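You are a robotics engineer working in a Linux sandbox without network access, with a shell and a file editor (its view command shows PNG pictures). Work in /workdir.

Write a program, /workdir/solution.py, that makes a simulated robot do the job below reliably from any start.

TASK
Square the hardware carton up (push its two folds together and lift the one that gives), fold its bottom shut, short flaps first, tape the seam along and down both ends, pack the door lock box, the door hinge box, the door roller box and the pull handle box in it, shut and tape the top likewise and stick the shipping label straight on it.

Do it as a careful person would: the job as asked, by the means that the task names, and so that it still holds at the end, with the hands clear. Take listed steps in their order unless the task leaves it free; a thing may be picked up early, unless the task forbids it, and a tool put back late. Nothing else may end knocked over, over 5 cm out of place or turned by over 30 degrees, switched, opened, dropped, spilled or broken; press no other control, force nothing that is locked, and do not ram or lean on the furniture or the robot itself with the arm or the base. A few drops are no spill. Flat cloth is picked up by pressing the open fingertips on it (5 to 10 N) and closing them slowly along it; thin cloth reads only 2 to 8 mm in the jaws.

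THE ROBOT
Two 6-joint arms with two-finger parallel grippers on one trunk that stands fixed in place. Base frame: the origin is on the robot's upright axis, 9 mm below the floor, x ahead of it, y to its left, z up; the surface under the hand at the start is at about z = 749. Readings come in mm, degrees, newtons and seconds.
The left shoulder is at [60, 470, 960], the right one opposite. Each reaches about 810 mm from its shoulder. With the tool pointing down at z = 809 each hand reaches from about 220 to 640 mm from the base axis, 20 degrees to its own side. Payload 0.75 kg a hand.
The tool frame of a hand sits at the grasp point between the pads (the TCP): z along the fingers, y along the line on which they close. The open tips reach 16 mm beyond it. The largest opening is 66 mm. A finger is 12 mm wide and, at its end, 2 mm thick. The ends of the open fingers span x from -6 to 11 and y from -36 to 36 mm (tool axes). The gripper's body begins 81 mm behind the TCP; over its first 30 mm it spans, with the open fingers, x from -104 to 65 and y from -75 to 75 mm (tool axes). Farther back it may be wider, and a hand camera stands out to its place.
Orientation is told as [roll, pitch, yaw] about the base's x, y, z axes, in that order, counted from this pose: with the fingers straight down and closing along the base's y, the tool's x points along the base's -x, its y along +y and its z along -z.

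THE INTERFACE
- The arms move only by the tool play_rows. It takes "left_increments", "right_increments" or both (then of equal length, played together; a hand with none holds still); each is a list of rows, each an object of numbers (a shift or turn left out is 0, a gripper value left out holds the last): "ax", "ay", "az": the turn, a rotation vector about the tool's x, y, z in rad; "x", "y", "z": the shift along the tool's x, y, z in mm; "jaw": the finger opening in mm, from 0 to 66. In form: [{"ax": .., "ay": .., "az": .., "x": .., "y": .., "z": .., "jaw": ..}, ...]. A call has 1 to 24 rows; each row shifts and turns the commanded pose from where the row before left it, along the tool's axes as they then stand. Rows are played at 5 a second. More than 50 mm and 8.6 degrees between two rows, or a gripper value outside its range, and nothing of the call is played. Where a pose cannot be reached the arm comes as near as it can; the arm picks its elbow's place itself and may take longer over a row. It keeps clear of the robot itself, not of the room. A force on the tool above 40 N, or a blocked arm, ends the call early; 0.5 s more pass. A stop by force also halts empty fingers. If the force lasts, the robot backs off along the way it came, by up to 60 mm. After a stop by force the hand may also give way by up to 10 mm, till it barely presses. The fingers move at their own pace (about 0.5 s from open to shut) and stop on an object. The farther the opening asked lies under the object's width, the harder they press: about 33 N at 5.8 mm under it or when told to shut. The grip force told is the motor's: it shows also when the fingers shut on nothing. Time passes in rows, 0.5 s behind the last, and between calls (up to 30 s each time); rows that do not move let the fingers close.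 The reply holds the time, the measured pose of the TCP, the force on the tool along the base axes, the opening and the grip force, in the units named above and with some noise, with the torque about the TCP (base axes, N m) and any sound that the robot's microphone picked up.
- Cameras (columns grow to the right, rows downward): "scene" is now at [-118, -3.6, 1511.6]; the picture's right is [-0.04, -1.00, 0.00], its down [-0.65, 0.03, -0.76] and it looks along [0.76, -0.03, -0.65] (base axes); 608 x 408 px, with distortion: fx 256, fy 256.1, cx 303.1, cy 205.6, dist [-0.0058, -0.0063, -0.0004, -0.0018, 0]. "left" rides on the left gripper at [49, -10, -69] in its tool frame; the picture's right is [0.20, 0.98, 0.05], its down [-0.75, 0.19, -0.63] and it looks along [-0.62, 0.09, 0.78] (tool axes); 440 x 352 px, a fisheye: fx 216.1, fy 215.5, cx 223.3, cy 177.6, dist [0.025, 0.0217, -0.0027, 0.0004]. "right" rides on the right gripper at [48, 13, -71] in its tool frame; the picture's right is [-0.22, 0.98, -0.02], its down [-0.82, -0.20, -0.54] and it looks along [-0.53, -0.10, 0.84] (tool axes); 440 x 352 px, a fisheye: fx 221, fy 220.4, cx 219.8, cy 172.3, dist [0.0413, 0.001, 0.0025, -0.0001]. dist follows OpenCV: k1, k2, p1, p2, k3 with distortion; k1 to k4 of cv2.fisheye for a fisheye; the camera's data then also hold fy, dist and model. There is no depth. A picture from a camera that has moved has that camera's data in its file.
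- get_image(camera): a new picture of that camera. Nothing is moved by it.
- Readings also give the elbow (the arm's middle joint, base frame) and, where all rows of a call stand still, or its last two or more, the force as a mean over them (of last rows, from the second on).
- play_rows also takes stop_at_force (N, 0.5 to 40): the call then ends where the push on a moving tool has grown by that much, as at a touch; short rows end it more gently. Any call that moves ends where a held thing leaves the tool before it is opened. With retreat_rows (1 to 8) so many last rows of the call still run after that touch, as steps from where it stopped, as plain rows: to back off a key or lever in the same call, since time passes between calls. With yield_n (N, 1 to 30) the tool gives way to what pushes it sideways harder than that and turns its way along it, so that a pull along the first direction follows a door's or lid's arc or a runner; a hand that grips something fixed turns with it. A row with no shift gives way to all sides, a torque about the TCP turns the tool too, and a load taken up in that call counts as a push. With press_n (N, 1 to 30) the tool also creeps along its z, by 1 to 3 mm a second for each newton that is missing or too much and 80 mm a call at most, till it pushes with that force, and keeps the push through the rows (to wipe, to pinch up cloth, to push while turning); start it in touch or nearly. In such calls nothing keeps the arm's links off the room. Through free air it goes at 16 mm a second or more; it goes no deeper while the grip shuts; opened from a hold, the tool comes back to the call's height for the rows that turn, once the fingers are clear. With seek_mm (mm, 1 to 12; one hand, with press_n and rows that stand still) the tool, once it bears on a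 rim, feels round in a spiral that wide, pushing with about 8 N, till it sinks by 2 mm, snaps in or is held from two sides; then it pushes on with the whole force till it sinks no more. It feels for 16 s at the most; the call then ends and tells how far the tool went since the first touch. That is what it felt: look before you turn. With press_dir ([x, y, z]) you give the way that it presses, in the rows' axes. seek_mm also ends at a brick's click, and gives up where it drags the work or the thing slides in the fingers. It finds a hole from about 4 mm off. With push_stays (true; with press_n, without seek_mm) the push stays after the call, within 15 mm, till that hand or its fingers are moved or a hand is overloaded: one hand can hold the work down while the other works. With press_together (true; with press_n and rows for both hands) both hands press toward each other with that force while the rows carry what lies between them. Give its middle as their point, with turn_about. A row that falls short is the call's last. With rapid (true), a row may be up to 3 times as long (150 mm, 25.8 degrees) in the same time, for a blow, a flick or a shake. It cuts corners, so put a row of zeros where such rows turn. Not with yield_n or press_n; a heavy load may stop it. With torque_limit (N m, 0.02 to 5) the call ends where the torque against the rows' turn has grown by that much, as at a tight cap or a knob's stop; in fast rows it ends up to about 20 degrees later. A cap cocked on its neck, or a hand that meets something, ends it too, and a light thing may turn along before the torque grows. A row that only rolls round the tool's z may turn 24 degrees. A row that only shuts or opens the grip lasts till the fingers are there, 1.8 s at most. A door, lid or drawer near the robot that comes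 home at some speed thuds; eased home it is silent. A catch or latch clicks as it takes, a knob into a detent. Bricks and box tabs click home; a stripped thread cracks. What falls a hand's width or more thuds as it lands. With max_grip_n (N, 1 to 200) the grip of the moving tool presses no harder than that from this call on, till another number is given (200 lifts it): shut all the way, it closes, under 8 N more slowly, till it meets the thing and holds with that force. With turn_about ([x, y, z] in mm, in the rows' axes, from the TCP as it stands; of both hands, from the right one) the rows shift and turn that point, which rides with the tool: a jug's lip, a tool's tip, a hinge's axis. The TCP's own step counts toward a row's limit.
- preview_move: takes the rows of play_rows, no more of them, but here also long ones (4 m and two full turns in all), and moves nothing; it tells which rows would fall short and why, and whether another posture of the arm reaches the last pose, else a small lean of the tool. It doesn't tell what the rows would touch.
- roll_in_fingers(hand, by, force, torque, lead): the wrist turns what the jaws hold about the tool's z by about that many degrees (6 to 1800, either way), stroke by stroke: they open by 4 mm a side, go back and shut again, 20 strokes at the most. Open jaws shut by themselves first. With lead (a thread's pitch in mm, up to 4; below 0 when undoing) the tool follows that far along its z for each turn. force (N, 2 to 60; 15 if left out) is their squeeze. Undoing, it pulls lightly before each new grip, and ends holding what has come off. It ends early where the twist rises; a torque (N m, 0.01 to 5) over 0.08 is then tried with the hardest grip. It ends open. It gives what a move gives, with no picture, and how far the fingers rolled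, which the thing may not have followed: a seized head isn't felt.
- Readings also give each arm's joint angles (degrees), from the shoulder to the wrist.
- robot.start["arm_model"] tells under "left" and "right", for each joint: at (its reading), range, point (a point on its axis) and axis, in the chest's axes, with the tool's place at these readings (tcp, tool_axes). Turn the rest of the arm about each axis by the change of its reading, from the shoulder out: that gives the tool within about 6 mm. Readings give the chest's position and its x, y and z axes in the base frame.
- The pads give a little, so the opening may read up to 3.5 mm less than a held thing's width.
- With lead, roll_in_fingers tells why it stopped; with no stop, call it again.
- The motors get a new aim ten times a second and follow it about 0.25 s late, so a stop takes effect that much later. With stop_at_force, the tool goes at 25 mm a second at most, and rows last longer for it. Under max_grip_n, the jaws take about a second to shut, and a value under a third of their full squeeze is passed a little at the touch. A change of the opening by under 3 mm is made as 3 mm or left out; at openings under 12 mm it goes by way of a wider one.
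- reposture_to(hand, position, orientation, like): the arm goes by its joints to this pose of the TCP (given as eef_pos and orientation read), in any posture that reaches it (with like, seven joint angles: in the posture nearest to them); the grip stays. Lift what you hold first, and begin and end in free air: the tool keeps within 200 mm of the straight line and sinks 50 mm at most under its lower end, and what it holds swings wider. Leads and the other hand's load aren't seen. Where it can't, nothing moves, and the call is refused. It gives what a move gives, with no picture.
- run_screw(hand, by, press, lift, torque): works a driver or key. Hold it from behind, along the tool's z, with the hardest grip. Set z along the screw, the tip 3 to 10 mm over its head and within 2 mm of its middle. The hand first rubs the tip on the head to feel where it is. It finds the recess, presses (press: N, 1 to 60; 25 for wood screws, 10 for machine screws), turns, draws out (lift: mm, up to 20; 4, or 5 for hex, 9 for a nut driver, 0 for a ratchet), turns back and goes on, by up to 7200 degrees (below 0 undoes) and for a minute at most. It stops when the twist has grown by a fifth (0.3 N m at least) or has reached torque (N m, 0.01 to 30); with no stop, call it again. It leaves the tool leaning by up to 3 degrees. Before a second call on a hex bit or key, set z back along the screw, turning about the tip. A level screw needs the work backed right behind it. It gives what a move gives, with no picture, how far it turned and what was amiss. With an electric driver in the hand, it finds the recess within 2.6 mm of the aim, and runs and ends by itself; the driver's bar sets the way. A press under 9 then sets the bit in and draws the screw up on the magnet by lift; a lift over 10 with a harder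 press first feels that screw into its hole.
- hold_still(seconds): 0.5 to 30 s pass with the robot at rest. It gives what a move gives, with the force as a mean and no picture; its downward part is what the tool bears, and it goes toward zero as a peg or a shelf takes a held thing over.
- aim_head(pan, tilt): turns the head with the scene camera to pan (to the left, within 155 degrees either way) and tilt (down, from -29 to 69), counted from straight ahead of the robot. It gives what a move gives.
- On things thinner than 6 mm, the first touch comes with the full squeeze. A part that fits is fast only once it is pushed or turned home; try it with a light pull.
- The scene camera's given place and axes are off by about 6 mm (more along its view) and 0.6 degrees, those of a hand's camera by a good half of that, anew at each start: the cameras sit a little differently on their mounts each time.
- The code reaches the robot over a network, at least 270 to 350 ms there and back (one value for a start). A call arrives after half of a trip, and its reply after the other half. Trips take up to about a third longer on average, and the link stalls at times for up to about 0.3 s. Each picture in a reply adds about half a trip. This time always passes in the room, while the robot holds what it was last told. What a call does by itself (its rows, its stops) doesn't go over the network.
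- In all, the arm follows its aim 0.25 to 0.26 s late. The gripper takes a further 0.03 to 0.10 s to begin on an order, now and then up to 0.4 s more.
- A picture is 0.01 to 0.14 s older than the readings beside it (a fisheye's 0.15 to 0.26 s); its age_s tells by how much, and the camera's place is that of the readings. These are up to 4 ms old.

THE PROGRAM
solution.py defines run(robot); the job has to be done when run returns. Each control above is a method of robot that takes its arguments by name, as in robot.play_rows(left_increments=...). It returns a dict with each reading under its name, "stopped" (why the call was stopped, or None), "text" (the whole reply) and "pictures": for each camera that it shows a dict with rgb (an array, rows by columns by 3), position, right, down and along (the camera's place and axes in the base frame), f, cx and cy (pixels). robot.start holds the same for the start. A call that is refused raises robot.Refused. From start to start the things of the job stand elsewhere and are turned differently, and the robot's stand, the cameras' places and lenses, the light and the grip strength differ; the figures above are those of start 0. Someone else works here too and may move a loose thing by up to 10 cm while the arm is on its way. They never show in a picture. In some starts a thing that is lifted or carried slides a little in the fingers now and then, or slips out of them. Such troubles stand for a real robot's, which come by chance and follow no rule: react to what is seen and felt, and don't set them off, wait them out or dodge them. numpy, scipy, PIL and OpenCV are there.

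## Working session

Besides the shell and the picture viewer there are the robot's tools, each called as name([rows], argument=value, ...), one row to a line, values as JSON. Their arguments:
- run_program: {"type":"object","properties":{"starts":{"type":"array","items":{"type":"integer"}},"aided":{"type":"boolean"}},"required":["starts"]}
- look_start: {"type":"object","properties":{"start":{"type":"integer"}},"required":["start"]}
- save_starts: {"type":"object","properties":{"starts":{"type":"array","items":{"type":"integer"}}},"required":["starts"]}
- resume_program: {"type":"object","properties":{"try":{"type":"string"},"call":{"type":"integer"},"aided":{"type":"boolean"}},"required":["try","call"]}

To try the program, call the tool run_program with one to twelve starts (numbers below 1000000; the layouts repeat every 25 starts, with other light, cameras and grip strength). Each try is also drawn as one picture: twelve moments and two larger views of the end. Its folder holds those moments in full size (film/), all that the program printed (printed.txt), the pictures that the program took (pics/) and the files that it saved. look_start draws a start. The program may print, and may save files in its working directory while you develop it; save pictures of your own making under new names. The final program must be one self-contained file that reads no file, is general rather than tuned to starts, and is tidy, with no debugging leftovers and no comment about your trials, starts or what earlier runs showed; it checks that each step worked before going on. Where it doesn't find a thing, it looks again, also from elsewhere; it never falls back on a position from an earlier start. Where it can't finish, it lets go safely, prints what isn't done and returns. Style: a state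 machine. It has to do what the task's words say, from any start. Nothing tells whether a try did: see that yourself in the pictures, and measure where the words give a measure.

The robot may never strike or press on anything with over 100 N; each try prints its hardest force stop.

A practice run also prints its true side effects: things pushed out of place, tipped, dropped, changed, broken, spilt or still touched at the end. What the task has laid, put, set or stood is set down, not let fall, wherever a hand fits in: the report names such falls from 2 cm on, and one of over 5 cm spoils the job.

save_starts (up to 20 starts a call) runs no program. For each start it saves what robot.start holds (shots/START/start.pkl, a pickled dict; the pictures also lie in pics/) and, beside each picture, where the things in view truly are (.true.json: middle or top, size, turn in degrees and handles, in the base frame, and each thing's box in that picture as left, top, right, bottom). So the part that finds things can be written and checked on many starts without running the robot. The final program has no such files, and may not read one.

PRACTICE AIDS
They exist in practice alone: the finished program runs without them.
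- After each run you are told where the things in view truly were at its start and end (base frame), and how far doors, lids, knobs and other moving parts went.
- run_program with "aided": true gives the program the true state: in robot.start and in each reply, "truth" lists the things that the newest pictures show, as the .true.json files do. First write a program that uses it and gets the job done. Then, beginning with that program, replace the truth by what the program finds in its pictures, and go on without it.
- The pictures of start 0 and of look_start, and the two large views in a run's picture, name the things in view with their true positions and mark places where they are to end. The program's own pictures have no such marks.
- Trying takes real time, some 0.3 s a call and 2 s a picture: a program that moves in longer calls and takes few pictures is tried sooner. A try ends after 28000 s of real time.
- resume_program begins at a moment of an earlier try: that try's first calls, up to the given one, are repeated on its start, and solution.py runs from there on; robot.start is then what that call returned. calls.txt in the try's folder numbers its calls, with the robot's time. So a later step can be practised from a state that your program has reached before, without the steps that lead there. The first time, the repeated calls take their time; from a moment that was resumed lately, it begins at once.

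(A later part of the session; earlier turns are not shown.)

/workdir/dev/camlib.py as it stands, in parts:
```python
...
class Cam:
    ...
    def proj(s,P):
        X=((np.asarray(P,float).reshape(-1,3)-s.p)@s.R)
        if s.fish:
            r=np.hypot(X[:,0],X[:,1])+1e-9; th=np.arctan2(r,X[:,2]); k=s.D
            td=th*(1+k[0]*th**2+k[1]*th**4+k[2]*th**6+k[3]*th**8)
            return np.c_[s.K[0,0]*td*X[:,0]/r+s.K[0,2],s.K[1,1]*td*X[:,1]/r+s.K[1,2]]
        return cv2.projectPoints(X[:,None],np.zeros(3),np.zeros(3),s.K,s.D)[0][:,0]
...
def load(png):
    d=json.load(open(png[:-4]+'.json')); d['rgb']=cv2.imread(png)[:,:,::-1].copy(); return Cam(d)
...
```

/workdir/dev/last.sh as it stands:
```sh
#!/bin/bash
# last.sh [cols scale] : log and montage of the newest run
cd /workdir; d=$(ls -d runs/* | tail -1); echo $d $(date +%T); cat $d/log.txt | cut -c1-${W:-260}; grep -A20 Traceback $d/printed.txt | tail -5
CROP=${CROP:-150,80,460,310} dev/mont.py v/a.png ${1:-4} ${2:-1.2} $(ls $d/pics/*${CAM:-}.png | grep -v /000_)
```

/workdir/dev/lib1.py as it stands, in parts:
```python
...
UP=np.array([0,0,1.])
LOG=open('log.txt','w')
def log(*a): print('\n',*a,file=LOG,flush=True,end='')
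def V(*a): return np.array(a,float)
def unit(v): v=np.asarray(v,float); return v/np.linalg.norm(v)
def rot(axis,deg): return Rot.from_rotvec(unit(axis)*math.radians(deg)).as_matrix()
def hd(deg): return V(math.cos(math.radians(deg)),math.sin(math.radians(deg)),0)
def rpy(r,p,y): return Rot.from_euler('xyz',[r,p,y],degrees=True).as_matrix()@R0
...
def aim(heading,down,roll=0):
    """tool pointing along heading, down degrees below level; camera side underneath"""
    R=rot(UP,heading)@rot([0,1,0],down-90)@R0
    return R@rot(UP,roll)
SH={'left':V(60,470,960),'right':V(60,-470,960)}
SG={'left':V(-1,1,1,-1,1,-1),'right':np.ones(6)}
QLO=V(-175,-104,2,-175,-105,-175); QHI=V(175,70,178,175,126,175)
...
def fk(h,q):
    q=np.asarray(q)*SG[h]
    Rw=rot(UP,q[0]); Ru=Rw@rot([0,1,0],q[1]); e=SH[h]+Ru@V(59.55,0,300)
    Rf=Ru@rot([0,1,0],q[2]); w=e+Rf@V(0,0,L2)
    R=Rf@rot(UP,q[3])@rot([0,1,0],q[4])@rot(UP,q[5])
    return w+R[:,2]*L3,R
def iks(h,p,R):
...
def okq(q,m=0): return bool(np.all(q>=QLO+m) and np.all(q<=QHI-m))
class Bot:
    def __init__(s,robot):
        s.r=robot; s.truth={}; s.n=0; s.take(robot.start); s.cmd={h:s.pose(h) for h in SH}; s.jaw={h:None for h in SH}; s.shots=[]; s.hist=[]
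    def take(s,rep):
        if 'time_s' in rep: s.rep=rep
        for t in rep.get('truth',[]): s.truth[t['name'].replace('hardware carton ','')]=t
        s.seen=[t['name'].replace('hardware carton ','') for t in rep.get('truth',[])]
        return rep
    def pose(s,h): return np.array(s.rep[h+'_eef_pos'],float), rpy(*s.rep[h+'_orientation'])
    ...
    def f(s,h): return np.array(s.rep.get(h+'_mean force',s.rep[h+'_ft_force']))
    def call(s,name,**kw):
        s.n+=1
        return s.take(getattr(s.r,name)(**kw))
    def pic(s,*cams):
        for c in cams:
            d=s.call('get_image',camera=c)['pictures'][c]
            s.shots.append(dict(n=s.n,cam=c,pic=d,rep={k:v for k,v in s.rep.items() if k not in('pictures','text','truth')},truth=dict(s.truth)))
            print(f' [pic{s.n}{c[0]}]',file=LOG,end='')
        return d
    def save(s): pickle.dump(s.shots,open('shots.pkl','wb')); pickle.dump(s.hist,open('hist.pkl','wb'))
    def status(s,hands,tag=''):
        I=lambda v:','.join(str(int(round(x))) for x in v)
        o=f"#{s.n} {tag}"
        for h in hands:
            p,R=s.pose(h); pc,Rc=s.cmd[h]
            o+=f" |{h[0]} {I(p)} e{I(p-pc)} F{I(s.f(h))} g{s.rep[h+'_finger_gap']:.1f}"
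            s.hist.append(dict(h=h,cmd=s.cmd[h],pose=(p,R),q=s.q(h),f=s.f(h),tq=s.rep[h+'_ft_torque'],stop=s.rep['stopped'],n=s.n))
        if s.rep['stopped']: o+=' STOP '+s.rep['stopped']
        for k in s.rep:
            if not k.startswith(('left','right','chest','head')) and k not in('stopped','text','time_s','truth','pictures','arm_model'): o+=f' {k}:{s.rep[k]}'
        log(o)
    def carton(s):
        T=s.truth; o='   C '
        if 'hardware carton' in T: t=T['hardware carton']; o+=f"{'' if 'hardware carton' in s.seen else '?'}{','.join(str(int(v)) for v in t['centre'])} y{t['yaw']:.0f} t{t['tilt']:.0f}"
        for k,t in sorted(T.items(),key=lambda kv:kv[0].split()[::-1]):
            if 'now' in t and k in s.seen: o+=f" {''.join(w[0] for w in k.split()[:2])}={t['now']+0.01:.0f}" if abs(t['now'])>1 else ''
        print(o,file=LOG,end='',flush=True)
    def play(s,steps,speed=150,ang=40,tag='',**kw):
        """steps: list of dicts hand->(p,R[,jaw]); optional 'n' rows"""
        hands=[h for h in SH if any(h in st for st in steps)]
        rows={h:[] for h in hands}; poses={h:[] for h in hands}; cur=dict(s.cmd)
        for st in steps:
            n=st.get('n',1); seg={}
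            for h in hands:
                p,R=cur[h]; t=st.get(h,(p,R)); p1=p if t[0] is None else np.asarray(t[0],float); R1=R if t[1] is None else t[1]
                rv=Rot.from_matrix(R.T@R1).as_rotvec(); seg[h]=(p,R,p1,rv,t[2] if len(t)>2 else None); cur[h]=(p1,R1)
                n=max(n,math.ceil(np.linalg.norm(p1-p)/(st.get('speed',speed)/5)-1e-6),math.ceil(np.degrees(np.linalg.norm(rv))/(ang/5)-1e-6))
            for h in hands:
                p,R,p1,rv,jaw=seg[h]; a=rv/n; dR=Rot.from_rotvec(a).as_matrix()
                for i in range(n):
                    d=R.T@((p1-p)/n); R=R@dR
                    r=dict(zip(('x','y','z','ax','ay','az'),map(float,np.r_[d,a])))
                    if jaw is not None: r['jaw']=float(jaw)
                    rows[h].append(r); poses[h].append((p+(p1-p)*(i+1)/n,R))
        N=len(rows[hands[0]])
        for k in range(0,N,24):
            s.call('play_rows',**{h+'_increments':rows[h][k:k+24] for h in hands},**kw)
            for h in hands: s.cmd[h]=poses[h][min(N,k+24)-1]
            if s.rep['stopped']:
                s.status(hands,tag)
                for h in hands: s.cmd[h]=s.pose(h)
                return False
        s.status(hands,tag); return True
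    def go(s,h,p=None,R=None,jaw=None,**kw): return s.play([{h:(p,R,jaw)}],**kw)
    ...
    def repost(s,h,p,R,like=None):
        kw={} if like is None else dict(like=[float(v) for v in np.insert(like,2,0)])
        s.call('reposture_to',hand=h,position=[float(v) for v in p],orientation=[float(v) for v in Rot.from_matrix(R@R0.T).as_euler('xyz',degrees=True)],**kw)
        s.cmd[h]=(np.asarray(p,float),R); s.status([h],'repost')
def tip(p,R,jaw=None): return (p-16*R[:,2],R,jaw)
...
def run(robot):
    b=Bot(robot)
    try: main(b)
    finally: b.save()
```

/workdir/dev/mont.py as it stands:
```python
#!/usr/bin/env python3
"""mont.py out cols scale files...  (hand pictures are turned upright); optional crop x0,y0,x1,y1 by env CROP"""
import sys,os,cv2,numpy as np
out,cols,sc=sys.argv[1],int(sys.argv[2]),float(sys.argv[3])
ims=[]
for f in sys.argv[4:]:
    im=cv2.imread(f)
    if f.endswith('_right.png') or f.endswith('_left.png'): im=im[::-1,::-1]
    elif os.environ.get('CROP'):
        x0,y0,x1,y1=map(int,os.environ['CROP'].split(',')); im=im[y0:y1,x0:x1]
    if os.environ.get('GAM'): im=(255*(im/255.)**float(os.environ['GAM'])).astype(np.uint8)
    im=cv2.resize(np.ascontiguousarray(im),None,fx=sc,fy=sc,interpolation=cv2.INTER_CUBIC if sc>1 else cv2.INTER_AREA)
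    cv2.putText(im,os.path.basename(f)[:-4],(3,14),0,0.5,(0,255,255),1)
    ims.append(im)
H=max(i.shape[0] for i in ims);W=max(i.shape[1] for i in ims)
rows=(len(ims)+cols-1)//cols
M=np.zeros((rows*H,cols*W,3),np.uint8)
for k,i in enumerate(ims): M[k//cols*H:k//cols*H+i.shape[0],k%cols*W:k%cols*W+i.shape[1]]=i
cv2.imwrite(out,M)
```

View /workdir/v/a.png

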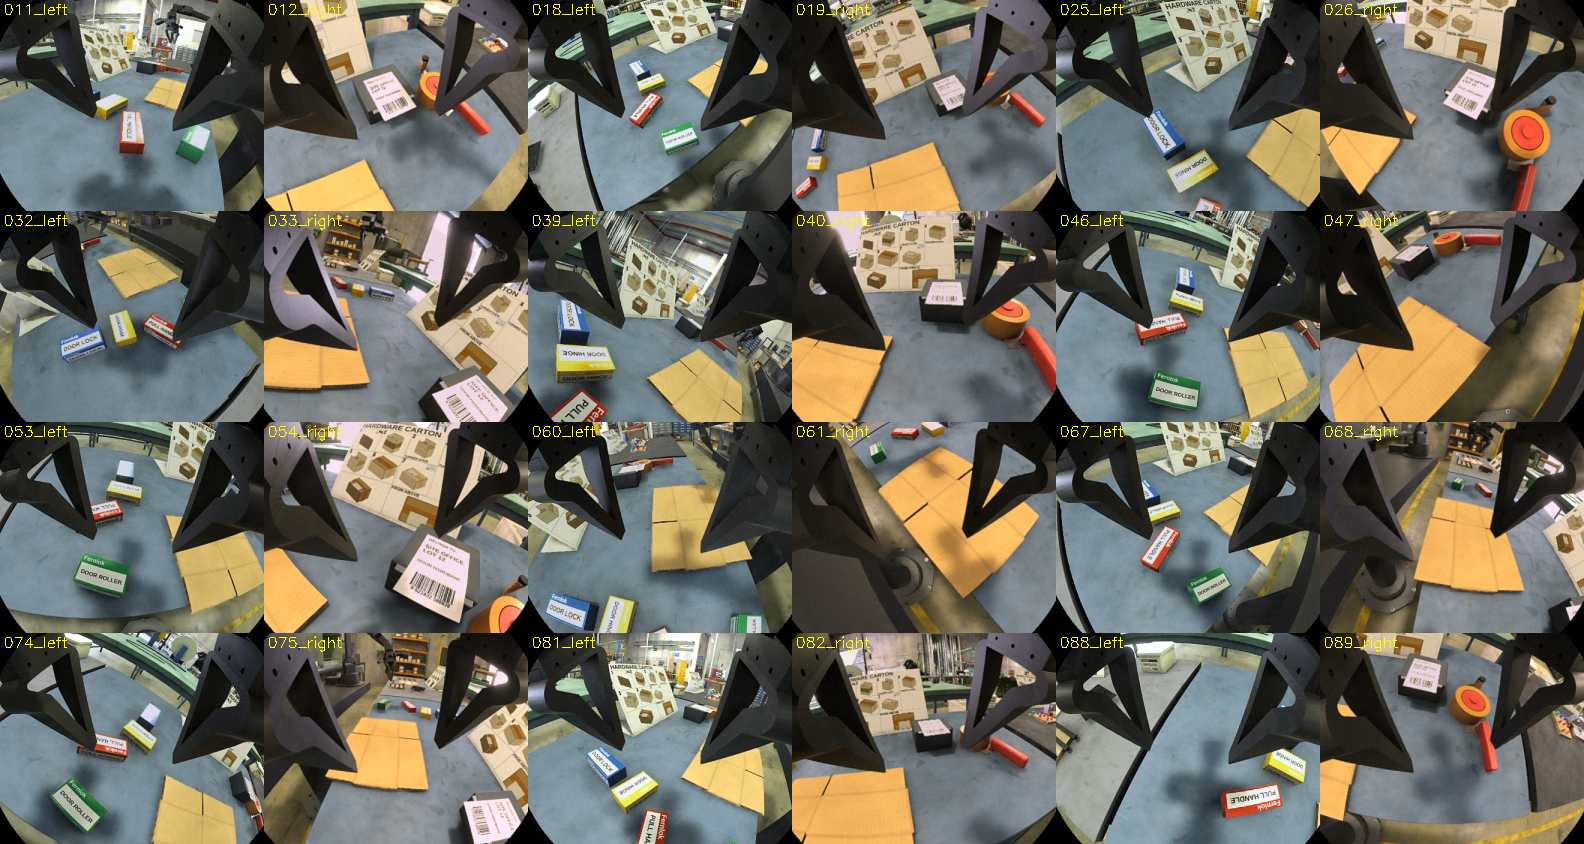

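```bash
cd /workdir/dev; cat > truepose.py <<'EOF'
import sys,copy,itertools
exec(open('lib1.py').read().replace("open('log.txt','w')","None"))
from camlib import *
from scipy.optimize import least_squares
from scipy.ndimage import map_coordinates
def box_edges(c,R,size,eye,step=5):
    """silhouette edges"""
    h=np.array(size)/2.; e=R.T@(eye-c); P=[];Tn=[]
    for a in range(3):
        i,j=[k for k in range(3) if k!=a]
        for si in(-1,1):
            for sj in(-1,1):
                if (si*e[i]>h[i])!=(sj*e[j]>h[j]):
                    n=int(size[a]/step)
                    if n<2: continue
                    X=np.zeros((n,3)); X[:,a]=np.linspace(-h[a],h[a],n+2)[1:-1]; X[:,i]=si*h[i]; X[:,j]=sj*h[j]
                    P.append(X@R.T+c); Tn.append(np.tile(R[:,a],(n,1)))
    return P,Tn
def model(T,eye):
    P=[];Tn=[]
    for n,t in T.items():
        if n.endswith('box') or n in('shipping label','label feeder'):
            p,tn=box_edges(V(*t['centre']),rot(UP,t['yaw']),np.maximum(t['size'],.2),eye); P+=p;Tn+=tn
    c=V(*T['hardware carton']['centre']) if 'hardware carton' in T else (V(*T['front top flap']['centre'])+V(*T['front bottom flap']['centre']))/2
    X=V(*T['back wall']['pivot'])-V(*T['left wall']['centre']); X[2]=0; X=unit(X)
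    p,tn=box_edges(c+X*75+UP*4.2,np.c_[X,np.cross(UP,X),UP],[359,252,11.5],eye,8)
    return np.vstack(P+p),np.vstack(Tn+tn)
def moved(c,x):
    c=copy.copy(c); c.p=c.p+x[:3]; c.R=Rot.from_rotvec(np.radians(x[3:])).as_matrix()@c.R; return c
def fit(c,T,mask):
    im=cv2.GaussianBlur(np.log(c.rgb.astype(np.float32)+25),(0,0),0.8)
    ch=np.dstack([im.mean(2)*.7,(im[...,0]-im[...,2]),(im[...,0]+im[...,2])/2-im[...,1]])
    P,Tn=model(T,c.p); H,W=mask.shape
    def geo(c):
        uv=c.proj(P); d=c.proj(P+Tn)-uv; n=np.c_[-d[:,1],d[:,0]]; return uv,n/np.linalg.norm(n,axis=1)[:,None]
    b=cv2.GaussianBlur(ch,(0,0),2.); gx=cv2.Sobel(b,-1,1,0)*mask[...,None]; gy=cv2.Sobel(b,-1,0,1)*mask[...,None]
    best=(-1,None); uv,n=geo(c)
    for w in itertools.product(np.arange(-6,6.1,1),np.arange(-6,6.1,1),np.arange(-8,8.1,2)):
        x=np.r_[0,0,0,c.R@w]; uv=moved(c,x).proj(P).round().astype(int); u=uv[:,0].clip(0,W-1); v=uv[:,1].clip(0,H-1)
        s=np.minimum(np.linalg.norm(gx[v,u]*n[:,:1]+gy[v,u]*n[:,1:],axis=1),1).sum()
        if s>best[0]: best=(s,x)
    x=best[1]
    for rad in (9,6,4,3,2,2):
        uv,n=geo(moved(c,x)); t=np.arange(-rad-1,rad+1.01,.25); S=uv[:,None]+n[:,None]*t[:,None]
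        pr=np.dstack([map_coordinates(ch[...,k],[S[...,1],S[...,0]],order=1) for k in range(3)])
        g=np.linalg.norm(pr[:,8:]-pr[:,:-8],axis=2); k=g.argmax(1); ok=(map_coordinates(mask,[S[...,1],S[...,0]],order=0).min(1)>0)&(g.max(1)>.1)&(k>0)&(k<g.shape[1]-1)
        tg=uv+n*t[4:-4][k][:,None]
        r=least_squares(lambda x:np.r_[((moved(c,x).proj(P[ok])-tg[ok])*n[ok]).sum(1),x[:3]/30],x,loss='cauchy',f_scale=max(.5,rad/4)); x=r.x
    sd=np.sqrt(np.diag(np.linalg.inv(r.jac.T@r.jac+1e-9*np.eye(6))))
    return x,ok.sum(),np.mean(abs(r.fun)<1),sd
if __name__=='__main__':
  for d in sys.argv[1:]:
    S=pickle.load(open(d+'/shots.pkl','rb')); T=S[-1]['truth']; out=[]
    for h in SH:
        ss=[s for s in S if s['cam']==h]
        med=np.median([s['pic']['rgb'].max(2) for s in ss],axis=0); mask=cv2.erode((med>75).astype(np.uint8),np.ones((7,7)),borderValue=0)
        cv2.imwrite(f'../v/mask_{h}.png',mask*255)
        for s in ss:
            c=Cam(s['pic']); x,n,inl,sd=fit(c,T,mask)
            out.append(dict(h=h,rep=s['rep'],cp=c.p,cR=c.R,x=x,n=n,inl=inl,sd=sd))
    pickle.dump(out,open(d+'/true.pkl','wb'))
EOF
(python3 truepose.py ../runs/008_start7 & python3 truepose.py ../runs/008_start5; wait); cat > an1.py <<'EOF'
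from truepose import *
for d in sys.argv[1:]:
    for o in pickle.load(open(d+'/true.pkl','rb')):
        h=o['h']; p=V(*o['rep'][h+'_eef_pos']); R=rpy(*o['rep'][h+'_orientation']); x=o['x']; dR=Rot.from_rotvec(np.radians(x[3:])).as_matrix()
        pt=o['cp']+x[:3]+dR@(p-o['cp'])
        if o['inl']>.75: print(h[0],o['n'],'%.2f'%o['inl'],'q',np.delete(o['rep'][h+'_joint angles'],2).round().astype(int),'dTCP',(pt-p).round(),'rot',x[3:],'tool',R.T@x[3:])
EOF
python3 an1.py ../runs/008_start7
```

```text
l 358 0.78 q [  -8   12  113   34   60 -102] dTCP [-2.  4.  4.] rot [0.9 0.2 0.2] tool [-0.1  0.9 -0.2]
l 306 0.83 q [ 41 -16 123  -9  70   1] dTCP [3. 4. 9.] rot [-0.2 -0.6  0.6] tool [-0.3 -0.5 -0.7]
l 165 0.96 q [ 23  45  37   2  92 -28] dTCP [-1. -6.  8.] rot [ 3.1 -0.8  1. ] tool [-2.7  1.9 -0.7]
l 334 0.86 q [   8   40   44    4   95 -120] dTCP [ 1.  0. 11.] rot [ 1.2 -0.4  1. ] tool [ 0.4  1.3 -1. ]
l 350 0.84 q [ 10  23  99  58  58 -73] dTCP [-2.  3.  1.] rot [ 1.   0.5 -0. ] tool [-0.4  1.  -0.2]
l 273 0.83 q [ 16  -2 122  27  50 -15] dTCP [0. 3. 7.] rot [1.3 0.6 0. ] tool [-1.2  0.9 -0.1]
l 262 0.83 q [ 29   1 121  17  50   5] dTCP [1. 2. 8.] rot [1.3 0.3 0.2] tool [-1.2  0.6 -0.3]
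l 336 0.87 q [ 33  27  73   6  73 -69] dTCP [-1. -2. 10.] rot [ 1.1 -0.7  0.9] tool [-0.6  1.3 -0.8]
l 364 0.77 q [ 23  -5 127  29  36  14] dTCP [-4.  3. 17.] rot [1.3 2.  0.1] tool [-1.7  1.6 -0.6]
l 364 0.86 q [ 14  16  91  25  63 -61] dTCP [0. 2. 4.] rot [0.9 0.  0.6] tool [-0.6  0.8 -0.5]
l 113 0.91 q [ 6 18 93  3 72 17] dTCP [22.  4. 19.] rot [ 1.8  7.6 -0. ] tool [-3.4  7.  -0.4]
l 285 0.83 q [ 42   2 102 -11  86   7] dTCP [ 4.  4. 10.] rot [-0.3 -0.6  0.7] tool [-0.  -0.5 -0.9]
l 83 0.79 q [16 15 89 -2 81 18] dTCP [33. -2. 10.] rot [ 2.7  7.9 -1.1] tool [-3.   7.7  1.3]
l 308 0.84 q [34 20 77  5 69 28] dTCP [-1.  5.  4.] rot [ 0.7 -0.4  0.6] tool [-0.8 -0.4 -0.3]
l 436 0.77 q [ 28   6  93  31  70 -23] dTCP [0. 1. 9.] rot [ 1.9 -0.1  0.8] tool [-1.7  0.9 -0.7]
l 262 0.85 q [ 26   9 103   4  77 -84] dTCP [ 8. -1. 11.] rot [ 1.4  0.6 -0.1] tool [ 1.   1.1 -0.2]
l 406 0.82 q [ 19  13  83   4  84 -51] dTCP [6. 3. 6.] rot [0.9 0.3 0.7] tool [-0.1  0.9 -0.7]
l 390 0.84 q [  4  40  56  10  78 -91] dTCP [-2.  1.  6.] rot [ 0.9 -0.7  0.8] tool [-0.7  1.  -0.6]
l 20 0.83 q [  8  11 105 -15  34  50] dTCP [-18.   6. -22.] rot [-6.3 12.3  5.3] tool [-4.2 12.3 -7. ]
r 134 0.93 q [ 10  28  67   2  92 -44] dTCP [1. 5. 1.] rot [ 1.9  1.  -1.8] tool [-2.  -1.2  1.5]
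r 232 0.83 q [ 19  16 107  25  28 -95] dTCP [-8. -5. -3.] rot [ 3.7 -1.1 -3.1] tool [ 2.7 -1.9  3.8]
r 141 0.78 q [ 17   4 119   7  40 -22] dTCP [-20. -18.  29.] rot [ 2.5  4.1 -0.1] tool [-4.1  1.9  1.5]
r 215 0.84 q [ 53  -3 131  -9  33  83] dTCP [ 0. -2. 10.] rot [ 2.2  2.6 -2.8] tool [-0.4  2.2  3.8]
r 126 0.80 q [ 22  31  79  -8  50 -29] dTCP [-3. -1.  3.] rot [ 2.6  1.  -2.5] tool [-1.6 -0.7  3.2]
r 264 0.82 q [ 48  22  85   9  90 -29] dTCP [ 2.  4. 15.] rot [ 0.6  2.9 -2.4] tool [-3.4 -0.5  1.8]
r 230 0.89 q [ 31 -11 126   8  50 -92] dTCP [ 3. -4.  4.] rot [ 2.4  3.  -2.5] tool [-1.1 -2.8  3.4]
r 346 0.87 q [  10   10   98   19   69 -113] dTCP [-3. -2. 11.] rot [ 1.8  1.4 -2.8] tool [ 0.4 -1.8  3.1]
r 225 0.85 q [ 47  -8 126 -30  44  53] dTCP [-21.  -7.  -8.] rot [ 4.9 -0.5 -2.6] tool [-2.8 -1.2  4.6]
r 186 0.81 q [ 23  13  94 -15  89   1] dTCP [-33.  10. -24.] rot [ 2.4 -5.3 -3.7] tool [-1.3 -4.6  4.9]
r 126 0.81 q [ 23  10 103 -29  41  81] dTCP [ 0.  0. -1.] rot [ 2.2 -0.2 -2.9] tool [-0.   0.3  3.7]
r 262 0.76 q [ 17  24  78  -1  95 -65] dTCP [24. -2. -6.] rot [ 2.9  7.3 -1.8] tool [-7.8 -2.1  0.3]
r 250 0.84 q [ 49   8  90 -10  71  83] dTCP [-0. -0.  0.] rot [ 1.9  1.6 -1.5] tool [-0.4  2.   2. ]
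r 172 0.83 q [  3   1  93  14  58 -86] dTCP [ -2. -12.  -6.] rot [ 5.3 -0.1 -0.4] tool [ 0.1 -4.5  2.8]
r 233 0.82 q [  4 -12 130  41  56 -49] dTCP [ -5.  -2. -10.] rot [ 4.2 -1.7 -2.4] tool [-1.7 -4.5  1.6]
r 42 0.98 q [  14   -3  124   -7   68 -129] dTCP [ 11.  11. -26.] rot [ 4.8  1.7 -4.4] tool [ 3.1 -4.9  3.5]
```

```bash
cd /workdir; python3 - <<'EOF'
s=open('dev/lib1.py').read()
s=s.replace("class Bot:",'''KP=np.radians(V(43,265,227,78,37,10.4))   # Nm per degree
SAG=V(0,.1,.11,.45,.22,0); FRIC=V(.27,.64,.55,.2,.17,.36)
def chain(h,q):
    """jacobian (m, per rad) and gravity torque"""
    q=np.asarray(q)*SG[h]
    Rw=rot(UP,q[0]); Ru=Rw@rot([0,1,0],q[1]); e=SH[h]+Ru@V(59.55,0,300)
    Rf=Ru@rot([0,1,0],q[2]); w=e+Rf@V(0,0,L2); Rr=Rf@rot(UP,q[3]); Rp=Rr@rot([0,1,0],q[4]); R=Rp@rot(UP,q[5])
    ax=np.array([UP,Rw[:,1],Rw[:,1],Rf[:,2],Rr[:,1],R[:,2]])*SG[h][:,None]; pt=np.array([SH[h],SH[h],e,w,w,w])
    ms=[(1,.7986,SH[h]+Ru@V(20.7,0,226.5)),(2,.7926,e+Rf@V(0,0,105.7)),(3,.3222,e+Rr@V(0,6.8,251.3)),(4,.4148,w+Rp@V(-10.6,0,46.7)),(5,.846,w+R@V(-18.2,0,110))]
    tau=np.zeros(6)
    for k,m,c in ms: tau[:k+1]+=(ax[:k+1]*np.cross((c-pt[:k+1])/1000,-UP*9.81*m)).sum(1)
    return np.r_[np.cross(ax,(w+R[:,2]*L3-pt)/1000).T,ax.T],tau
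def ikn(h,p,R,near):
    s=iks(h,p,R)
    if not s: return None
    s=[near+(q-near+180)%360-180 for q in s]
    return min(s,key=lambda q:abs(q-near).sum())
class Bot:''')
s=s.replace("s.jaw={h:None for h in SH};","s.raw=dict(s.cmd); s.qd={h:s.q(h) for h in SH}; s.fs={h:np.zeros(6) for h in SH}; s.F={h:np.zeros(3) for h in SH};")
a=s.index("    def play("); b=s.index("    def go(")
s=s[:a]+'''    def push(s,h,off=16):
        """force that the fingertips exert"""
        q=ikn(h,*s.pose(h),s.q(h)); qc=ikn(h,*s.raw[h],s.q(h))
        if q is None or qc is None: return np.zeros(3)
        J,g=chain(h,q); Jt=J[:3]+np.cross(J[3:].T,s.pose(h)[1][:,2]*off/1000).T
        t=KP*(qc+SAG*g-q-FRIC*s.fs[h]*.8); w=1/(KP*(FRIC*.7+.15))
        return np.linalg.lstsq(np.r_[Jt.T*w[:,None],np.eye(3)/50],np.r_[t*w,0,0,0],rcond=None)[0]
    def play(s,steps,speed=150,ang=36,tag='',quiet=False,**kw):
        """steps: list of dicts hand->(p,R[,jaw[,force]]); optional 'n' rows"""
        hands=[h for h in SH if any(h in st for st in steps)]
        rows={h:[] for h in hands}; states={h:[] for h in hands}; cur=dict(s.cmd); raw=dict(s.raw); qd=dict(s.qd); fs=dict(s.fs); F=dict(s.F); warn=set()
        for st in steps:
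            n=st.get('n',1); seg={}
            for h in hands:
                p,R=cur[h]; t=tuple(st.get(h,(p,R,None,F[h])))+(None,None); p1=p if t[0] is None else np.asarray(t[0],float); R1=R if t[1] is None else t[1]
                F1=np.zeros(3) if t[3] is None else t[3]
                rv=Rot.from_matrix(R.T@R1).as_rotvec(); seg[h]=(p,R,p1,rv,t[2],F[h],F1); cur[h]=(p1,R1); F[h]=F1
                n=max(n,math.ceil(np.linalg.norm(p1-p)/(st.get('speed',speed)/5)-1e-6),math.ceil(np.degrees(np.linalg.norm(rv))/(ang/5)-1e-6))
            for h in hands:
                p,R,p1,rv,jaw,F0,F1=seg[h]
                for i in range(n):
                    t=(i+1)/n; pi=p+(p1-p)*t; Ri=R@Rot.from_rotvec(rv*t).as_matrix(); Fi=F0+(F1-F0)*t
                    q=ikn(h,pi,Ri,qd[h])
                    if q is None: pc,Rc=pi,Ri; warn.add(h+' far')
                    else:
                        if not okq(q): warn.add(h+' lim'+str(np.where((q<QLO)|(q>QHI))[0]))
                        fs[h]=np.clip(fs[h]+(q-qd[h])/.25,-1,1); qd[h]=q; J,g=chain(h,q)
                        pc,Rc=fk(h,q-SAG*g+.9*FRIC*fs[h]+J[:3].T@Fi/KP)
                    d=raw[h][1].T@(pc-raw[h][0]); a=Rot.from_matrix(raw[h][1].T@Rc).as_rotvec()
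                    d*=min(1,49.5/(np.linalg.norm(d)+1e-9)); a*=min(1,.149/(np.linalg.norm(a)+1e-9))
                    raw[h]=(raw[h][0]+raw[h][1]@d,raw[h][1]@Rot.from_rotvec(a).as_matrix())
                    r=dict(zip(('x','y','z','ax','ay','az'),map(float,np.r_[d,a])))
                    if jaw is not None: r['jaw']=float(jaw)
                    rows[h].append(r); states[h].append(((pi,Ri),raw[h],qd[h],fs[h],Fi))
        N=len(rows[hands[0]]); tag+=' '.join(warn)
        for k in range(0,N,24):
            s.call('play_rows',**{h+'_increments':rows[h][k:k+24] for h in hands},**kw)
            for h in hands: s.cmd[h],s.raw[h],s.qd[h],s.fs[h],s.F[h]=states[h][min(N,k+24)-1]
            if s.rep['stopped']:
                s.status(hands,tag)
                for h in hands: s.cmd[h]=s.raw[h]=s.pose(h); s.qd[h]=s.q(h); s.F[h]=np.zeros(3); s.fs[h]=np.zeros(6)
                s.keep(); return False
            s.keep()
        if warn or not quiet: s.status(hands,tag)
        return True
    def keep(s): s.states[s.n]=(dict(s.cmd),dict(s.raw),dict(s.qd),dict(s.fs),dict(s.F),dict(s.truth))
'''+s[b:]
s=s.replace("s.hist=[]","s.hist=[]; s.states={}").replace("pickle.dump(s.hist,open('hist.pkl','wb'))","pickle.dump(s.hist,open('hist.pkl','wb')); pickle.dump(s.states,open('states.pkl','wb'))")
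s=s.replace("s.cmd[h]=(np.asarray(p,float),R); s.status([h],'repost')","s.cmd[h]=s.raw[h]=(np.asarray(p,float),R); s.qd[h]=s.q(h); s.fs[h]=np.zeros(6); s.F[h]=np.zeros(3); s.keep()")
s=s.replace("F{I(s.f(h))} g","F{I(s.f(h))} P{I(s.push(h))} g")
s=s.replace("    b=Bot(robot)\n","    b=Bot(robot)\n    if 'RESUME' in globals():\n        b.n,(b.cmd,b.raw,b.qd,b.fs,b.F,tr)=pickle.loads(RESUME); b.truth={**tr,**b.truth}\n")
open('dev/lib1.py','w').write(s)
EOF
cat > dev/mk.sh <<'EOF'
#!/bin/bash
# mk.sh exp [run call]
cd /workdir; cat dev/lib1.py dev/$1.py > solution.py
if [ -n "$2" ]; then python3 -c "
import pickle,glob
S=pickle.load(open(glob.glob('runs/$2*/states.pkl')[0],'rb')); k=max(k for k in S if k<=$3)
print('RESUME='+repr(pickle.dumps(($3,S[k]))))" >> solution.py; fi
python3 -m py_compile solution.py
EOF
chmod +x dev/mk.sh
cat > dev/e3.py <<'EOF'
def main(b):
    b.call('aim_head',pan=0,tilt=50)
    b.repost('left',V(350,380,1000),aim(-60,60)); b.repost('right',V(350,-420,1000),aim(60,60,90))
    t=b.truth['hardware carton']; c=V(*t['centre']); T=t['foot_top_z'][0]; c[2]=T; yaw=t['yaw']; X=hd(yaw)
    RL=aim(yaw,50); RR=aim(yaw+180,75,90)
    sg=np.sign(RR[2,1])
    def pad(p): return tip(p+sg*33*RR[:,1],RR)
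    b.play([{'left':tip(c-X*130+UP*60,RL),'right':pad(c+X*285+UP*60)}])
    b.play([{'left':tip(c-X*130+UP*7,RL),'right':pad(c+X*285+UP*3)}])
    b.play([{'left':tip(c-X*105+UP*7,RL),'right':pad(c+X*254+UP*3)}],speed=40);b.carton()
    b.play([{'left':tip(c-X*105+UP*6,RL)+(X*5,),'right':pad(c+X*254+UP*3)+(-X*5,),'n':3}],speed=40);b.carton()
    for F in (5,10,14,18,22,26,30,34,38):
        ok=b.play([{'left':tip(c-X*105+UP*6,RL)+(X*F,),'right':pad(c+X*254+UP*15)+(-X*F,),'n':5}],speed=40);b.carton()
        if not ok or b.truth['left wall']['now']>8: break
    b.pic('scene')
EOF
dev/mk.sh e3
```

```text
(no output)
```

run_program(starts=[7], aided=true)

```text
start 7: the program ran to its end; ended at 22 s after 12 calls; force stops 0; side effects: hp carton left is still touched; picture: runs/009_start7/film.png
truly, at the start (base frame, mm): hardware carton middle [399.0, 17.0, 751.0], turned -87.0 degrees; door lock box middle [693.0, 240.0, 769.0], turned 177.0 degrees; hardware carton inside top [354.0, 15.0, 828.0], turned -87.0 degrees; door hinge box middle [576.0, 241.0, 765.0], turned 81.0 degrees; door roller box middle [345.0, 280.0, 770.0], turned -104.0 degrees; pull handle box middle [482.0, 303.0, 764.0], turned 116.0 degrees; shipping label middle [639.0, -331.0, 825.0], turned -88.0 degrees; hardware carton back bottom flap middle [317.0, -136.0, 760.0], turned to 0.0 degrees (shut 90.0, open 0.0); hardware carton front bottom flap middle [310.0, 13.0, 751.0], turned to 0.0 degrees (shut 90.0, open 0.0); hardware carton left bottom flap middle [312.0, 44.0, 758.0], turned to 0.0 degrees (shut 90.0, open 0.0); hardware carton left wall middle [397.0, 48.0, 758.0], turned to 2.0 degrees (shut 90.0, open 0.0); hardware carton back wall middle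 [406.0, -132.0, 760.0], turned to 178.0 degrees (shut 90.0, open 0.0); hardware carton left top flap middle [482.0, 52.0, 758.0], turned to 0.0 degrees (shut 90.0, open 0.0); hardware carton back top flap middle [494.0, -128.0, 760.0], turned to 0.0 degrees (shut 90.0, open 0.0); hardware carton front top flap middle [487.0, 22.0, 751.0], turned to 0.0 degrees (shut 90.0, open 0.0)
truly, at the end (base frame, mm): hardware carton middle [399.0, 15.0, 751.0], turned -88.0 degrees; door lock box middle [693.0, 240.0, 769.0], turned 177.0 degrees; hardware carton inside top [354.0, 14.0, 828.0], turned -88.0 degrees; door hinge box middle [576.0, 241.0, 765.0], turned 81.0 degrees; door roller box middle [345.0, 280.0, 770.0], turned -104.0 degrees; pull handle box middle [482.0, 303.0, 764.0], turned 116.0 degrees; shipping label middle [639.0, -331.0, 825.0], turned -88.0 degrees; hardware carton back wall middle [404.0, -134.0, 760.0], turned to 178.0 degrees (shut 90.0, open 0.0); hardware carton left wall middle [398.0, 45.0, 758.0], turned to 2.0 degrees (shut 90.0, open 0.0); hardware carton left bottom flap middle [313.0, 42.0, 758.0], turned to 0.0 degrees (shut 90.0, open 0.0); hardware carton back top flap middle [493.0, -131.0, 760.0], turned to 0.0 degrees (shut 90.0, open 0.0); hardware carton left top flap middle [483.0, 48.0, 758.0], turned to 0.0 degrees (shut 90.0, open 0.0); hardware carton back bottom flap middle [315.0, -138.0, 760.0], turned to 0.0 degrees (shut 90.0, open 0.0); hardware carton front bottom flap middle [310.0, 12.0, 751.0], turned to -0.0 degrees (shut 90.0, open 0.0); hardware carton front top flap middle [488.0, 18.0, 751.0], turned to 0.0 degrees (shut 90.0, open 0.0); label feeder middle [665.0, -330.0, 787.0], turned -88.0 degrees
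truly, parts that move: hardware carton back bottom flap turns from 90 (shut) to 0 (open) degrees: 0 at the start, 0 to 0 on the way, 0 at the end; hardware carton front bottom flap turns from 90 (shut) to 0 (open) degrees: 0 at the start, 0 to 0 on the way, -0 at the end; hardware carton left bottom flap turns from 90 (shut) to 0 (open) degrees: 0 at the start, 0 to 0 on the way, 0 at the end; hardware carton left wall turns from 90 (shut) to 0 (open) degrees: 2 at the start, 2 to 2 on the way, 2 at the end; hardware carton back wall turns from 90 (shut) to 0 (open) degrees: 178 at the start, 178 to 178 on the way, 178 at the end; hardware carton left top flap turns from 90 (shut) to 0 (open) degrees: 0 at the start, 0 to 0 on the way, 0 at the end; hardware carton back top flap turns from 90 (shut) to 0 (open) degrees: 0 at the start, 0 to 0 on the way, 0 at the end; hardware carton front top flap turns from 90 (shut) to 0 (open) degrees: 0 at the start, 0 to 0 on the way, 0 at the end
```

```bash
cd /workdir; W=500 dev/last.sh 3 1.5
```

```text
runs/009_start7 21:59:59

 #4  |l 389,158,822 e-2,1,0 F-6,4,3 P-1,1,1 g65.9 |r 412,-239,835 e0,1,1 F-8,-4,1 P0,0,0 g65.9
 #5  |l 391,157,770 e-1,0,0 F-6,4,6 P0,0,0 g65.9 |r 412,-240,778 e-1,0,1 F2,0,4 P-1,-1,1 g65.9
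 #6  |l 394,133,770 e1,1,1 F-6,6,5 P0,0,1 g65.9 |r 412,-211,778 e1,-2,1 F-8,-6,3 P1,2,-1 g65.9   C 399,16,751 y-88 t0 bw=178 lw=2
 #7  |l 395,133,770 e2,1,2 F-4,12,7 P0,-5,0 g65.9 |r 413,-211,777 e2,-2,0 F0,-10,6 P0,6,3 g65.9   C 400,16,751 y-88 t0 bw=178 lw=2
 #8  |l 394,133,770 e1,0,2 F-4,12,7 P1,-6,0 g65.9 |r 411,-211,786 e0,-2,-3 F3,-7,-7 P0,5,7 g65.9   C 399,16,754 y-88 t1 bw=178 lw=2
 #9  |l 394,132,770 e1,0,2 F-5,22,8 P2,-12,1 g65.9 |r 410,-210,786 e-1,-1,-3 F6,-14,-5 P-1,10,10 g66.1   C 399,16,754 y-88 t1 bw=178 lw=2
 #10  |l 394,132,770 e1,0,2 F-3,26,7 P2,-16,0 g65.9 |r 410,-210,785 e-1,-1,-4 F7,-20,-6 P-1,14,12 g66.1   C 399,16,754 y-88 t1 bw=178 lw=2
 #11  |l 395,132,771 e2,0,3 F2,-1,2 P1,-18,-3 g65.9 |r 409,-211,785 e-2,-2,-4 F-2,-3,0 P-2,17,18 g65.9 STOP stopped in row 5 (right hand): the arm was blocked (hand on something outside); the commanded pose is now the measured one stops so far:1 stopped in row 5 (right hand):the arm was blocked (hand on something outside); the commanded pose is now the measured one   C 399,15,754 y-88 t1 bw=178 lw=2 [pic12s]
```

```bash
cd /workdir; sed -i "s/            if not k.startswith(('left','right','chest','head')) and/            if not k.startswith(('left','right','chest','head','stop')) and/; s/o+=' STOP '+s.rep\['stopped'\]/o+=' STOP '+s.rep['stopped'][11:130]/" dev/lib1.py
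cat > dev/e3.py <<'EOF'
def main(b):
    b.call('aim_head',pan=0,tilt=50)
    for var in range(3):
        b.repost('left',V(350,250,950),aim(-80,70,-90)); b.repost('right',V(350,-300,950),aim(80,70,90))
        t=b.truth['hardware carton']; c=V(*t['centre']); T=750; c[2]=T; yaw=t['yaw']; X=hd(yaw)
        d=(80,80,60)[var]
        RL=aim(yaw,d,-90); RR=aim(yaw+180,d,90)
        def pad(p,R): return tip(p+np.sign(R[2,1])*33*R[:,1],R)
        def both(xl,zl,xr,zr,F=0,**k): 
            ok=b.play([{'left':pad(c+X*xl+UP*zl,RL)+(X*F,),'right':pad(c+X*xr+UP*zr,RR)+(-X*F,),'n':3}],**k); b.carton(); return ok
        both(-125,50,275,50,quiet=True); both(-125,0,275,2,quiet=True); both(-105,0,254,2,speed=40); both(-105,0,254,2,5)
        if var: both(-105,8,254,20,8)
        z=[{'x':0.}]*20
        if var==0: b.call('play_rows',right_increments=z,press_n=30,press_dir=[float(v) for v in RR.T@-X])
        else:
            mid=(b.pose('left')[0]-b.pose('right')[0])/2
            b.call('play_rows',right_increments=z,left_increments=z,press_n=30,press_together=True,turn_about=[float(v) for v in RR.T@mid])
        b.status(SH); b.carton(); log(b.rep['text'].split('head pan')[1][20:300], [l for l in b.rep['text'].split('\n') if 'press' in l])
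        b.pic('scene','left')
        if b.truth['left wall']['now']>8: break
        b.call('play_rows',right_increments=[dict(zip('xyz',map(float,RR.T@(X*15))))]*5,left_increments=[dict(zip('xyz',map(float,RL.T@(-X*6+UP*3))))]*5)
        b.call('play_rows',right_increments=[dict(z=-30.)]*3,left_increments=[dict(z=-30.)]*3)
EOF
dev/mk.sh e3
```

```text
(no output)
```

run_program(starts=[7], aided=true)

```text
start 7: the program ran to its end; ended at 56 s after 36 calls; force stops 2, the hardest at 40 N; side effects: none; picture: runs/010_start7/film.png
truly, at the start (base frame, mm): hardware carton middle [399.0, 17.0, 751.0], turned -87.0 degrees; door lock box middle [693.0, 240.0, 769.0], turned 177.0 degrees; hardware carton inside top [354.0, 15.0, 828.0], turned -87.0 degrees; door hinge box middle [576.0, 241.0, 765.0], turned 81.0 degrees; door roller box middle [345.0, 280.0, 770.0], turned -104.0 degrees; pull handle box middle [482.0, 303.0, 764.0], turned 116.0 degrees; shipping label middle [639.0, -331.0, 825.0], turned -88.0 degrees; hardware carton back bottom flap middle [317.0, -136.0, 760.0], turned to 0.0 degrees (shut 90.0, open 0.0); hardware carton front bottom flap middle [310.0, 13.0, 751.0], turned to 0.0 degrees (shut 90.0, open 0.0); hardware carton left bottom flap middle [312.0, 44.0, 758.0], turned to 0.0 degrees (shut 90.0, open 0.0); hardware carton left wall middle [397.0, 48.0, 758.0], turned to 2.0 degrees (shut 90.0, open 0.0); hardware carton back wall middle [406.0, -132.0, 760.0], turned to 178.0 degrees (shut 90.0, open 0.0); hardware carton left top flap middle [482.0, 52.0, 758.0], turned to 0.0 degrees (shut 90.0, open 0.0); hardware carton back top flap middle [494.0, -128.0, 760.0], turned to 0.0 degrees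 (shut 90.0, open 0.0); hardware carton front top flap middle [487.0, 22.0, 751.0], turned to 0.0 degrees (shut 90.0, open 0.0)
truly, at the end (base frame, mm): hardware carton middle [436.0, 14.0, 751.0], turned -88.0 degrees; door lock box middle [693.0, 240.0, 769.0], turned 177.0 degrees; hardware carton inside top [391.0, 12.0, 828.0], turned -88.0 degrees; door hinge box middle [576.0, 241.0, 765.0], turned 81.0 degrees; door roller box middle [345.0, 280.0, 770.0], turned -104.0 degrees; pull handle box middle [482.0, 303.0, 764.0], turned 116.0 degrees; shipping label middle [639.0, -331.0, 825.0], turned -88.0 degrees; hardware carton left wall middle [435.0, 44.0, 758.0], turned to 2.0 degrees (shut 90.0, open 0.0); hardware carton left bottom flap middle [350.0, 41.0, 758.0], turned to -0.1 degrees (shut 90.0, open 0.0); hardware carton left top flap middle [520.0, 47.0, 758.0], turned to 0.1 degrees (shut 90.0, open 0.0); hardware carton right wall middle [442.0, -166.0, 754.0], turned to 2.0 degrees (shut 90.0, open 0.0); hardware carton front bottom flap middle [347.0, 11.0, 752.0], turned to 0.4 degrees (shut 90.0, open 0.0); hardware carton right bottom flap middle [357.0, -169.0, 754.0], turned to 0.1 degrees (shut 90.0, open 0.0); hardware carton right top flap middle [527.0, -163.0, 754.0], turned to 0.0 degrees (shut 90.0, open 0.0); hardware carton back wall middle [441.0, -136.0, 760.0], turned to 178.0 degrees (shut 90.0, open 0.0); label feeder middle [665.0, -330.0, 787.0], turned -88.0 degrees
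truly, parts that move: hardware carton back bottom flap turns from 90 (shut) to 0 (open) degrees: 0 at the start, 0 to 0.2 on the way, 0.2 at the end; hardware carton front bottom flap turns from 90 (shut) to 0 (open) degrees: 0 at the start, 0 to 0.4 on the way, 0.4 at the end; hardware carton left bottom flap turns from 90 (shut) to 0 (open) degrees: 0 at the start, -0.1 to 0 on the way, -0.1 at the end; hardware carton left wall turns from 90 (shut) to 0 (open) degrees: 2 at the start, 2 to 2 on the way, 2 at the end; hardware carton back wall turns from 90 (shut) to 0 (open) degrees: 178 at the start, 178 to 178 on the way, 178 at the end; hardware carton left top flap turns from 90 (shut) to 0 (open) degrees: 0 at the start, 0 to 0.1 on the way, 0.1 at the end; hardware carton back top flap turns from 90 (shut) to 0 (open) degrees: 0 at the start, 0 to 0.2 on the way, 0.2 at the end; hardware carton front top flap turns from 90 (shut) to 0 (open) degrees: 0 at the start, 0 to 0.3 on the way, 0.2 at the end
```

```bash
cd /workdir; W=500 dev/last.sh 4 0.9
```

```text
runs/010_start7 22:02:53
   C 399,17,751 y-87 t0 bw=178 lw=2   C 399,17,751 y-87 t0 bw=178 lw=2
 #6  |l 396,93,773 e1,1,1 F-7,9,3 P0,-1,-2 g65.9 |r 411,-209,774 e0,-2,1 F-8,-6,3 P1,1,-3 g65.9   C 399,16,751 y-87 t0 bw=178 lw=2
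 #7  |l 397,93,772 e2,0,1 F-2,12,4 P0,-5,1 g65.9 |r 412,-208,774 e1,-2,0 F-3,-11,5 P0,5,1 g65.9   C 400,16,751 y-87 t0 bw=178 lw=2
 #8  |l 406,105,772 e11,13,0 F-2,15,6 P0,-8,1 g65.9 |r 432,-195,772 e21,12,-2 F-9,-27,9 P8,12,-4 g65.9 STOP row 16 (right hand): the arm was blocked (hand on something outside); the commanded pose is now the measured one   C 412,29,751 y-86 t0 bw=178 lw=2
 stops so far: 1
stopped in row 16 (right hand): the arm was blocked (hand on something outside); the commanded pose is now the measured one [] [pic9s] [pic10l]   C 412,19,751 y-87 t0 bw=178 lw=2   C 412,19,751 y-87 t0 bw=178 lw=2
 #17  |l 408,96,772 e0,2,1 F-7,10,4 P0,-1,-2 g65.9 |r 424,-207,774 e1,-2,1 F-8,-7,2 P1,1,-1 g65.9   C 412,19,751 y-87 t0 bw=178 lw=2
 #18  |l 410,95,772 e2,1,0 F-1,11,5 P0,-5,1 g65.9 |r 424,-206,774 e1,-1,0 F-8,-14,4 P0,5,2 g65.9   C 414,19,751 y-87 t0 bw=178 lw=2
 #19  |l 409,95,774 e1,1,-6 F7,6,-6 P-2,-5,9 g65.9 |r 423,-206,787 e-1,-1,-4 F4,-13,-7 P-2,7,11 g66.1   C 412,19,757 y-87 t2 bw=178 lw=2
 #20  |l 422,90,781 e14,-4,1 F-7,25,-1 P6,-15,-6 g65.9 |r 432,-210,790 e9,-5,-2 F-3,-22,-4 P0,10,9 g65.9 STOP row 6 (left hand): the force on the tool passed its limit at 40 N (the readings are from after the stop); the commanded   C 425,15,752 y-88 t0 bw=178 lw=2
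 stops so far: 2, the hardest at 40 N
stopped in row 6 (left hand): the force on the tool passed its limit at 40 N (the readings are from after the stop); the commanded pose is now the measured one [] [pic21s] [pic22l]   C 425,15,751 y-88 t0 bw=178 lw=2   C 425,15,751 y-88 t0 bw=178 lw=2
 #29  |l 424,102,782 e2,3,1 F-9,9,7 P0,-1,-1 g65.9 |r 434,-219,783 e1,-1,1 F-8,-4,4 P0,0,0 g65.9   C 425,15,751 y-88 t0 bw=178 lw=2
 #30  |l 425,101,781 e3,2,1 F-1,11,6 P-1,-5,2 g65.9 |r 435,-218,783 e1,0,0 F-4,-12,6 P1,6,2 g65.9   C 426,15,751 y-88 t0 bw=178 lw=2
 #31  |l 420,100,781 e-2,1,-7 F7,8,-9 P-1,-6,13 g65.9 |r 433,-218,798 e0,0,-2 F5,-12,-7 P1,8,9 g65.9   C 422,15,756 y-88 t3 bw=178 lw=2
 #32  |l 435,99,781 e13,0,-7 F-9,28,-1 P1,-10,32 g65.9 |r 446,-218,800 e12,0,0 F-5,-25,1 P-1,8,26 g65.9 STOP row 9 (left hand): the force on the tool passed its limit at 40 N (the readings are from after the stop); the commanded   C 436,14,757 y-88 t3 bw=178 lw=2
 stops so far: 3, the hardest at 40 N
stopped in row 9 (left hand): the force on the tool passed its limit at 40 N (the readings are from after the stop); the commanded pose is now the measured one [] [pic33s] [pic34l]
```

```bash
cd /workdir/dev; cat > t1.py <<'EOF'
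from truepose import *
S=pickle.load(open('../runs/008_start7/shots.pkl','rb'))
sc=Cam(S[0]['pic'])
im=sc.rgb.astype(float)
for u in (200,250,300,350,400):
    g=np.abs(np.diff(im[:,u-2:u+3].mean(1),axis=0)).sum(1); 
    for v in np.argsort(-g[255:320])[:5]+255: print(u,v,g[v].round(),sc.onz([[u,v+.5]],833)[0,:2],sc.onz([[u,v+.5]],750)[0,:1],end=' | ')
    print()
O=pickle.load(open('../runs/008_start7/true.pkl','rb'))
R=[s for s in S if s['cam']=='right']; OR=[o for o in O if o['h']=='right']
ims=[]
for k in (7,8,9):
    c=moved(Cam(R[k]['pic']),OR[k]['x']); im=cv2.resize((255*(c.rgb[:,:,::-1]/255)**.6).astype(np.uint8),None,fx=1.3,fy=1.3)
    for x,z,col in ((180,833,(0,0,255)),(180,750,(0,255,0))):
        for p in c.proj([[x,y,z] for y in range(-600,601,20)]): cv2.circle(im,tuple((p*1.3).astype(int)),1,col,-1)
    ims.append(im[::-1,::-1])
cv2.imwrite('../v/a.png',np.hstack(ims))
EOF
python3 t1.py
```

```text
200 266 164.0 [232.4 234.4] [277.2] | 200 285 123.0 [177.6 223.7] [215.6] | 200 267 79.0 [229.4 233.8] [273.8] | 200 284 42.0 [180.4 224.3] [218.7] | 200 265 30.0 [235.4 235. ] [280.6] | 
250 269 220.0 [223.9  98.6] [267.7] | 250 270 106.0 [221.   98.3] [264.4] | 250 285 96.0 [178.3  94.8] [216.3] | 250 286 41.0 [175.5  94.6] [213.2] | 250 268 33.0 [226.9  98.8] [271.] | 
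300 265 182.0 [235.9 -34.9] [281.1] | 300 266 123.0 [232.8 -34.9] [277.7] | 300 285 67.0 [178.3 -33.2] [216.3] | 300 267 58.0 [229.8 -34.8] [274.3] | 300 286 42.0 [175.5 -33.1] [213.2] | 
350 263 229.0 [ 241.3 -170.6] [287.2] | 350 264 156.0 [ 238.3 -170.1] [283.8] | 350 285 72.0 [ 177.6 -161.4] [215.5] | 350 262 32.0 [ 244.4 -171. ] [290.7] | 350 284 24.0 [ 180.3 -161.8] [218.6] | 
400 258 115.0 [ 255.7 -311.6] [303.4] | 400 257 76.0 [ 258.9 -312.4] [307.] | 400 285 50.0 [ 176.1 -291. ] [213.9] | 400 259 39.0 [ 252.6 -310.7] [299.9] | 400 284 35.0 [ 178.9 -291.8] [217.] | 
```

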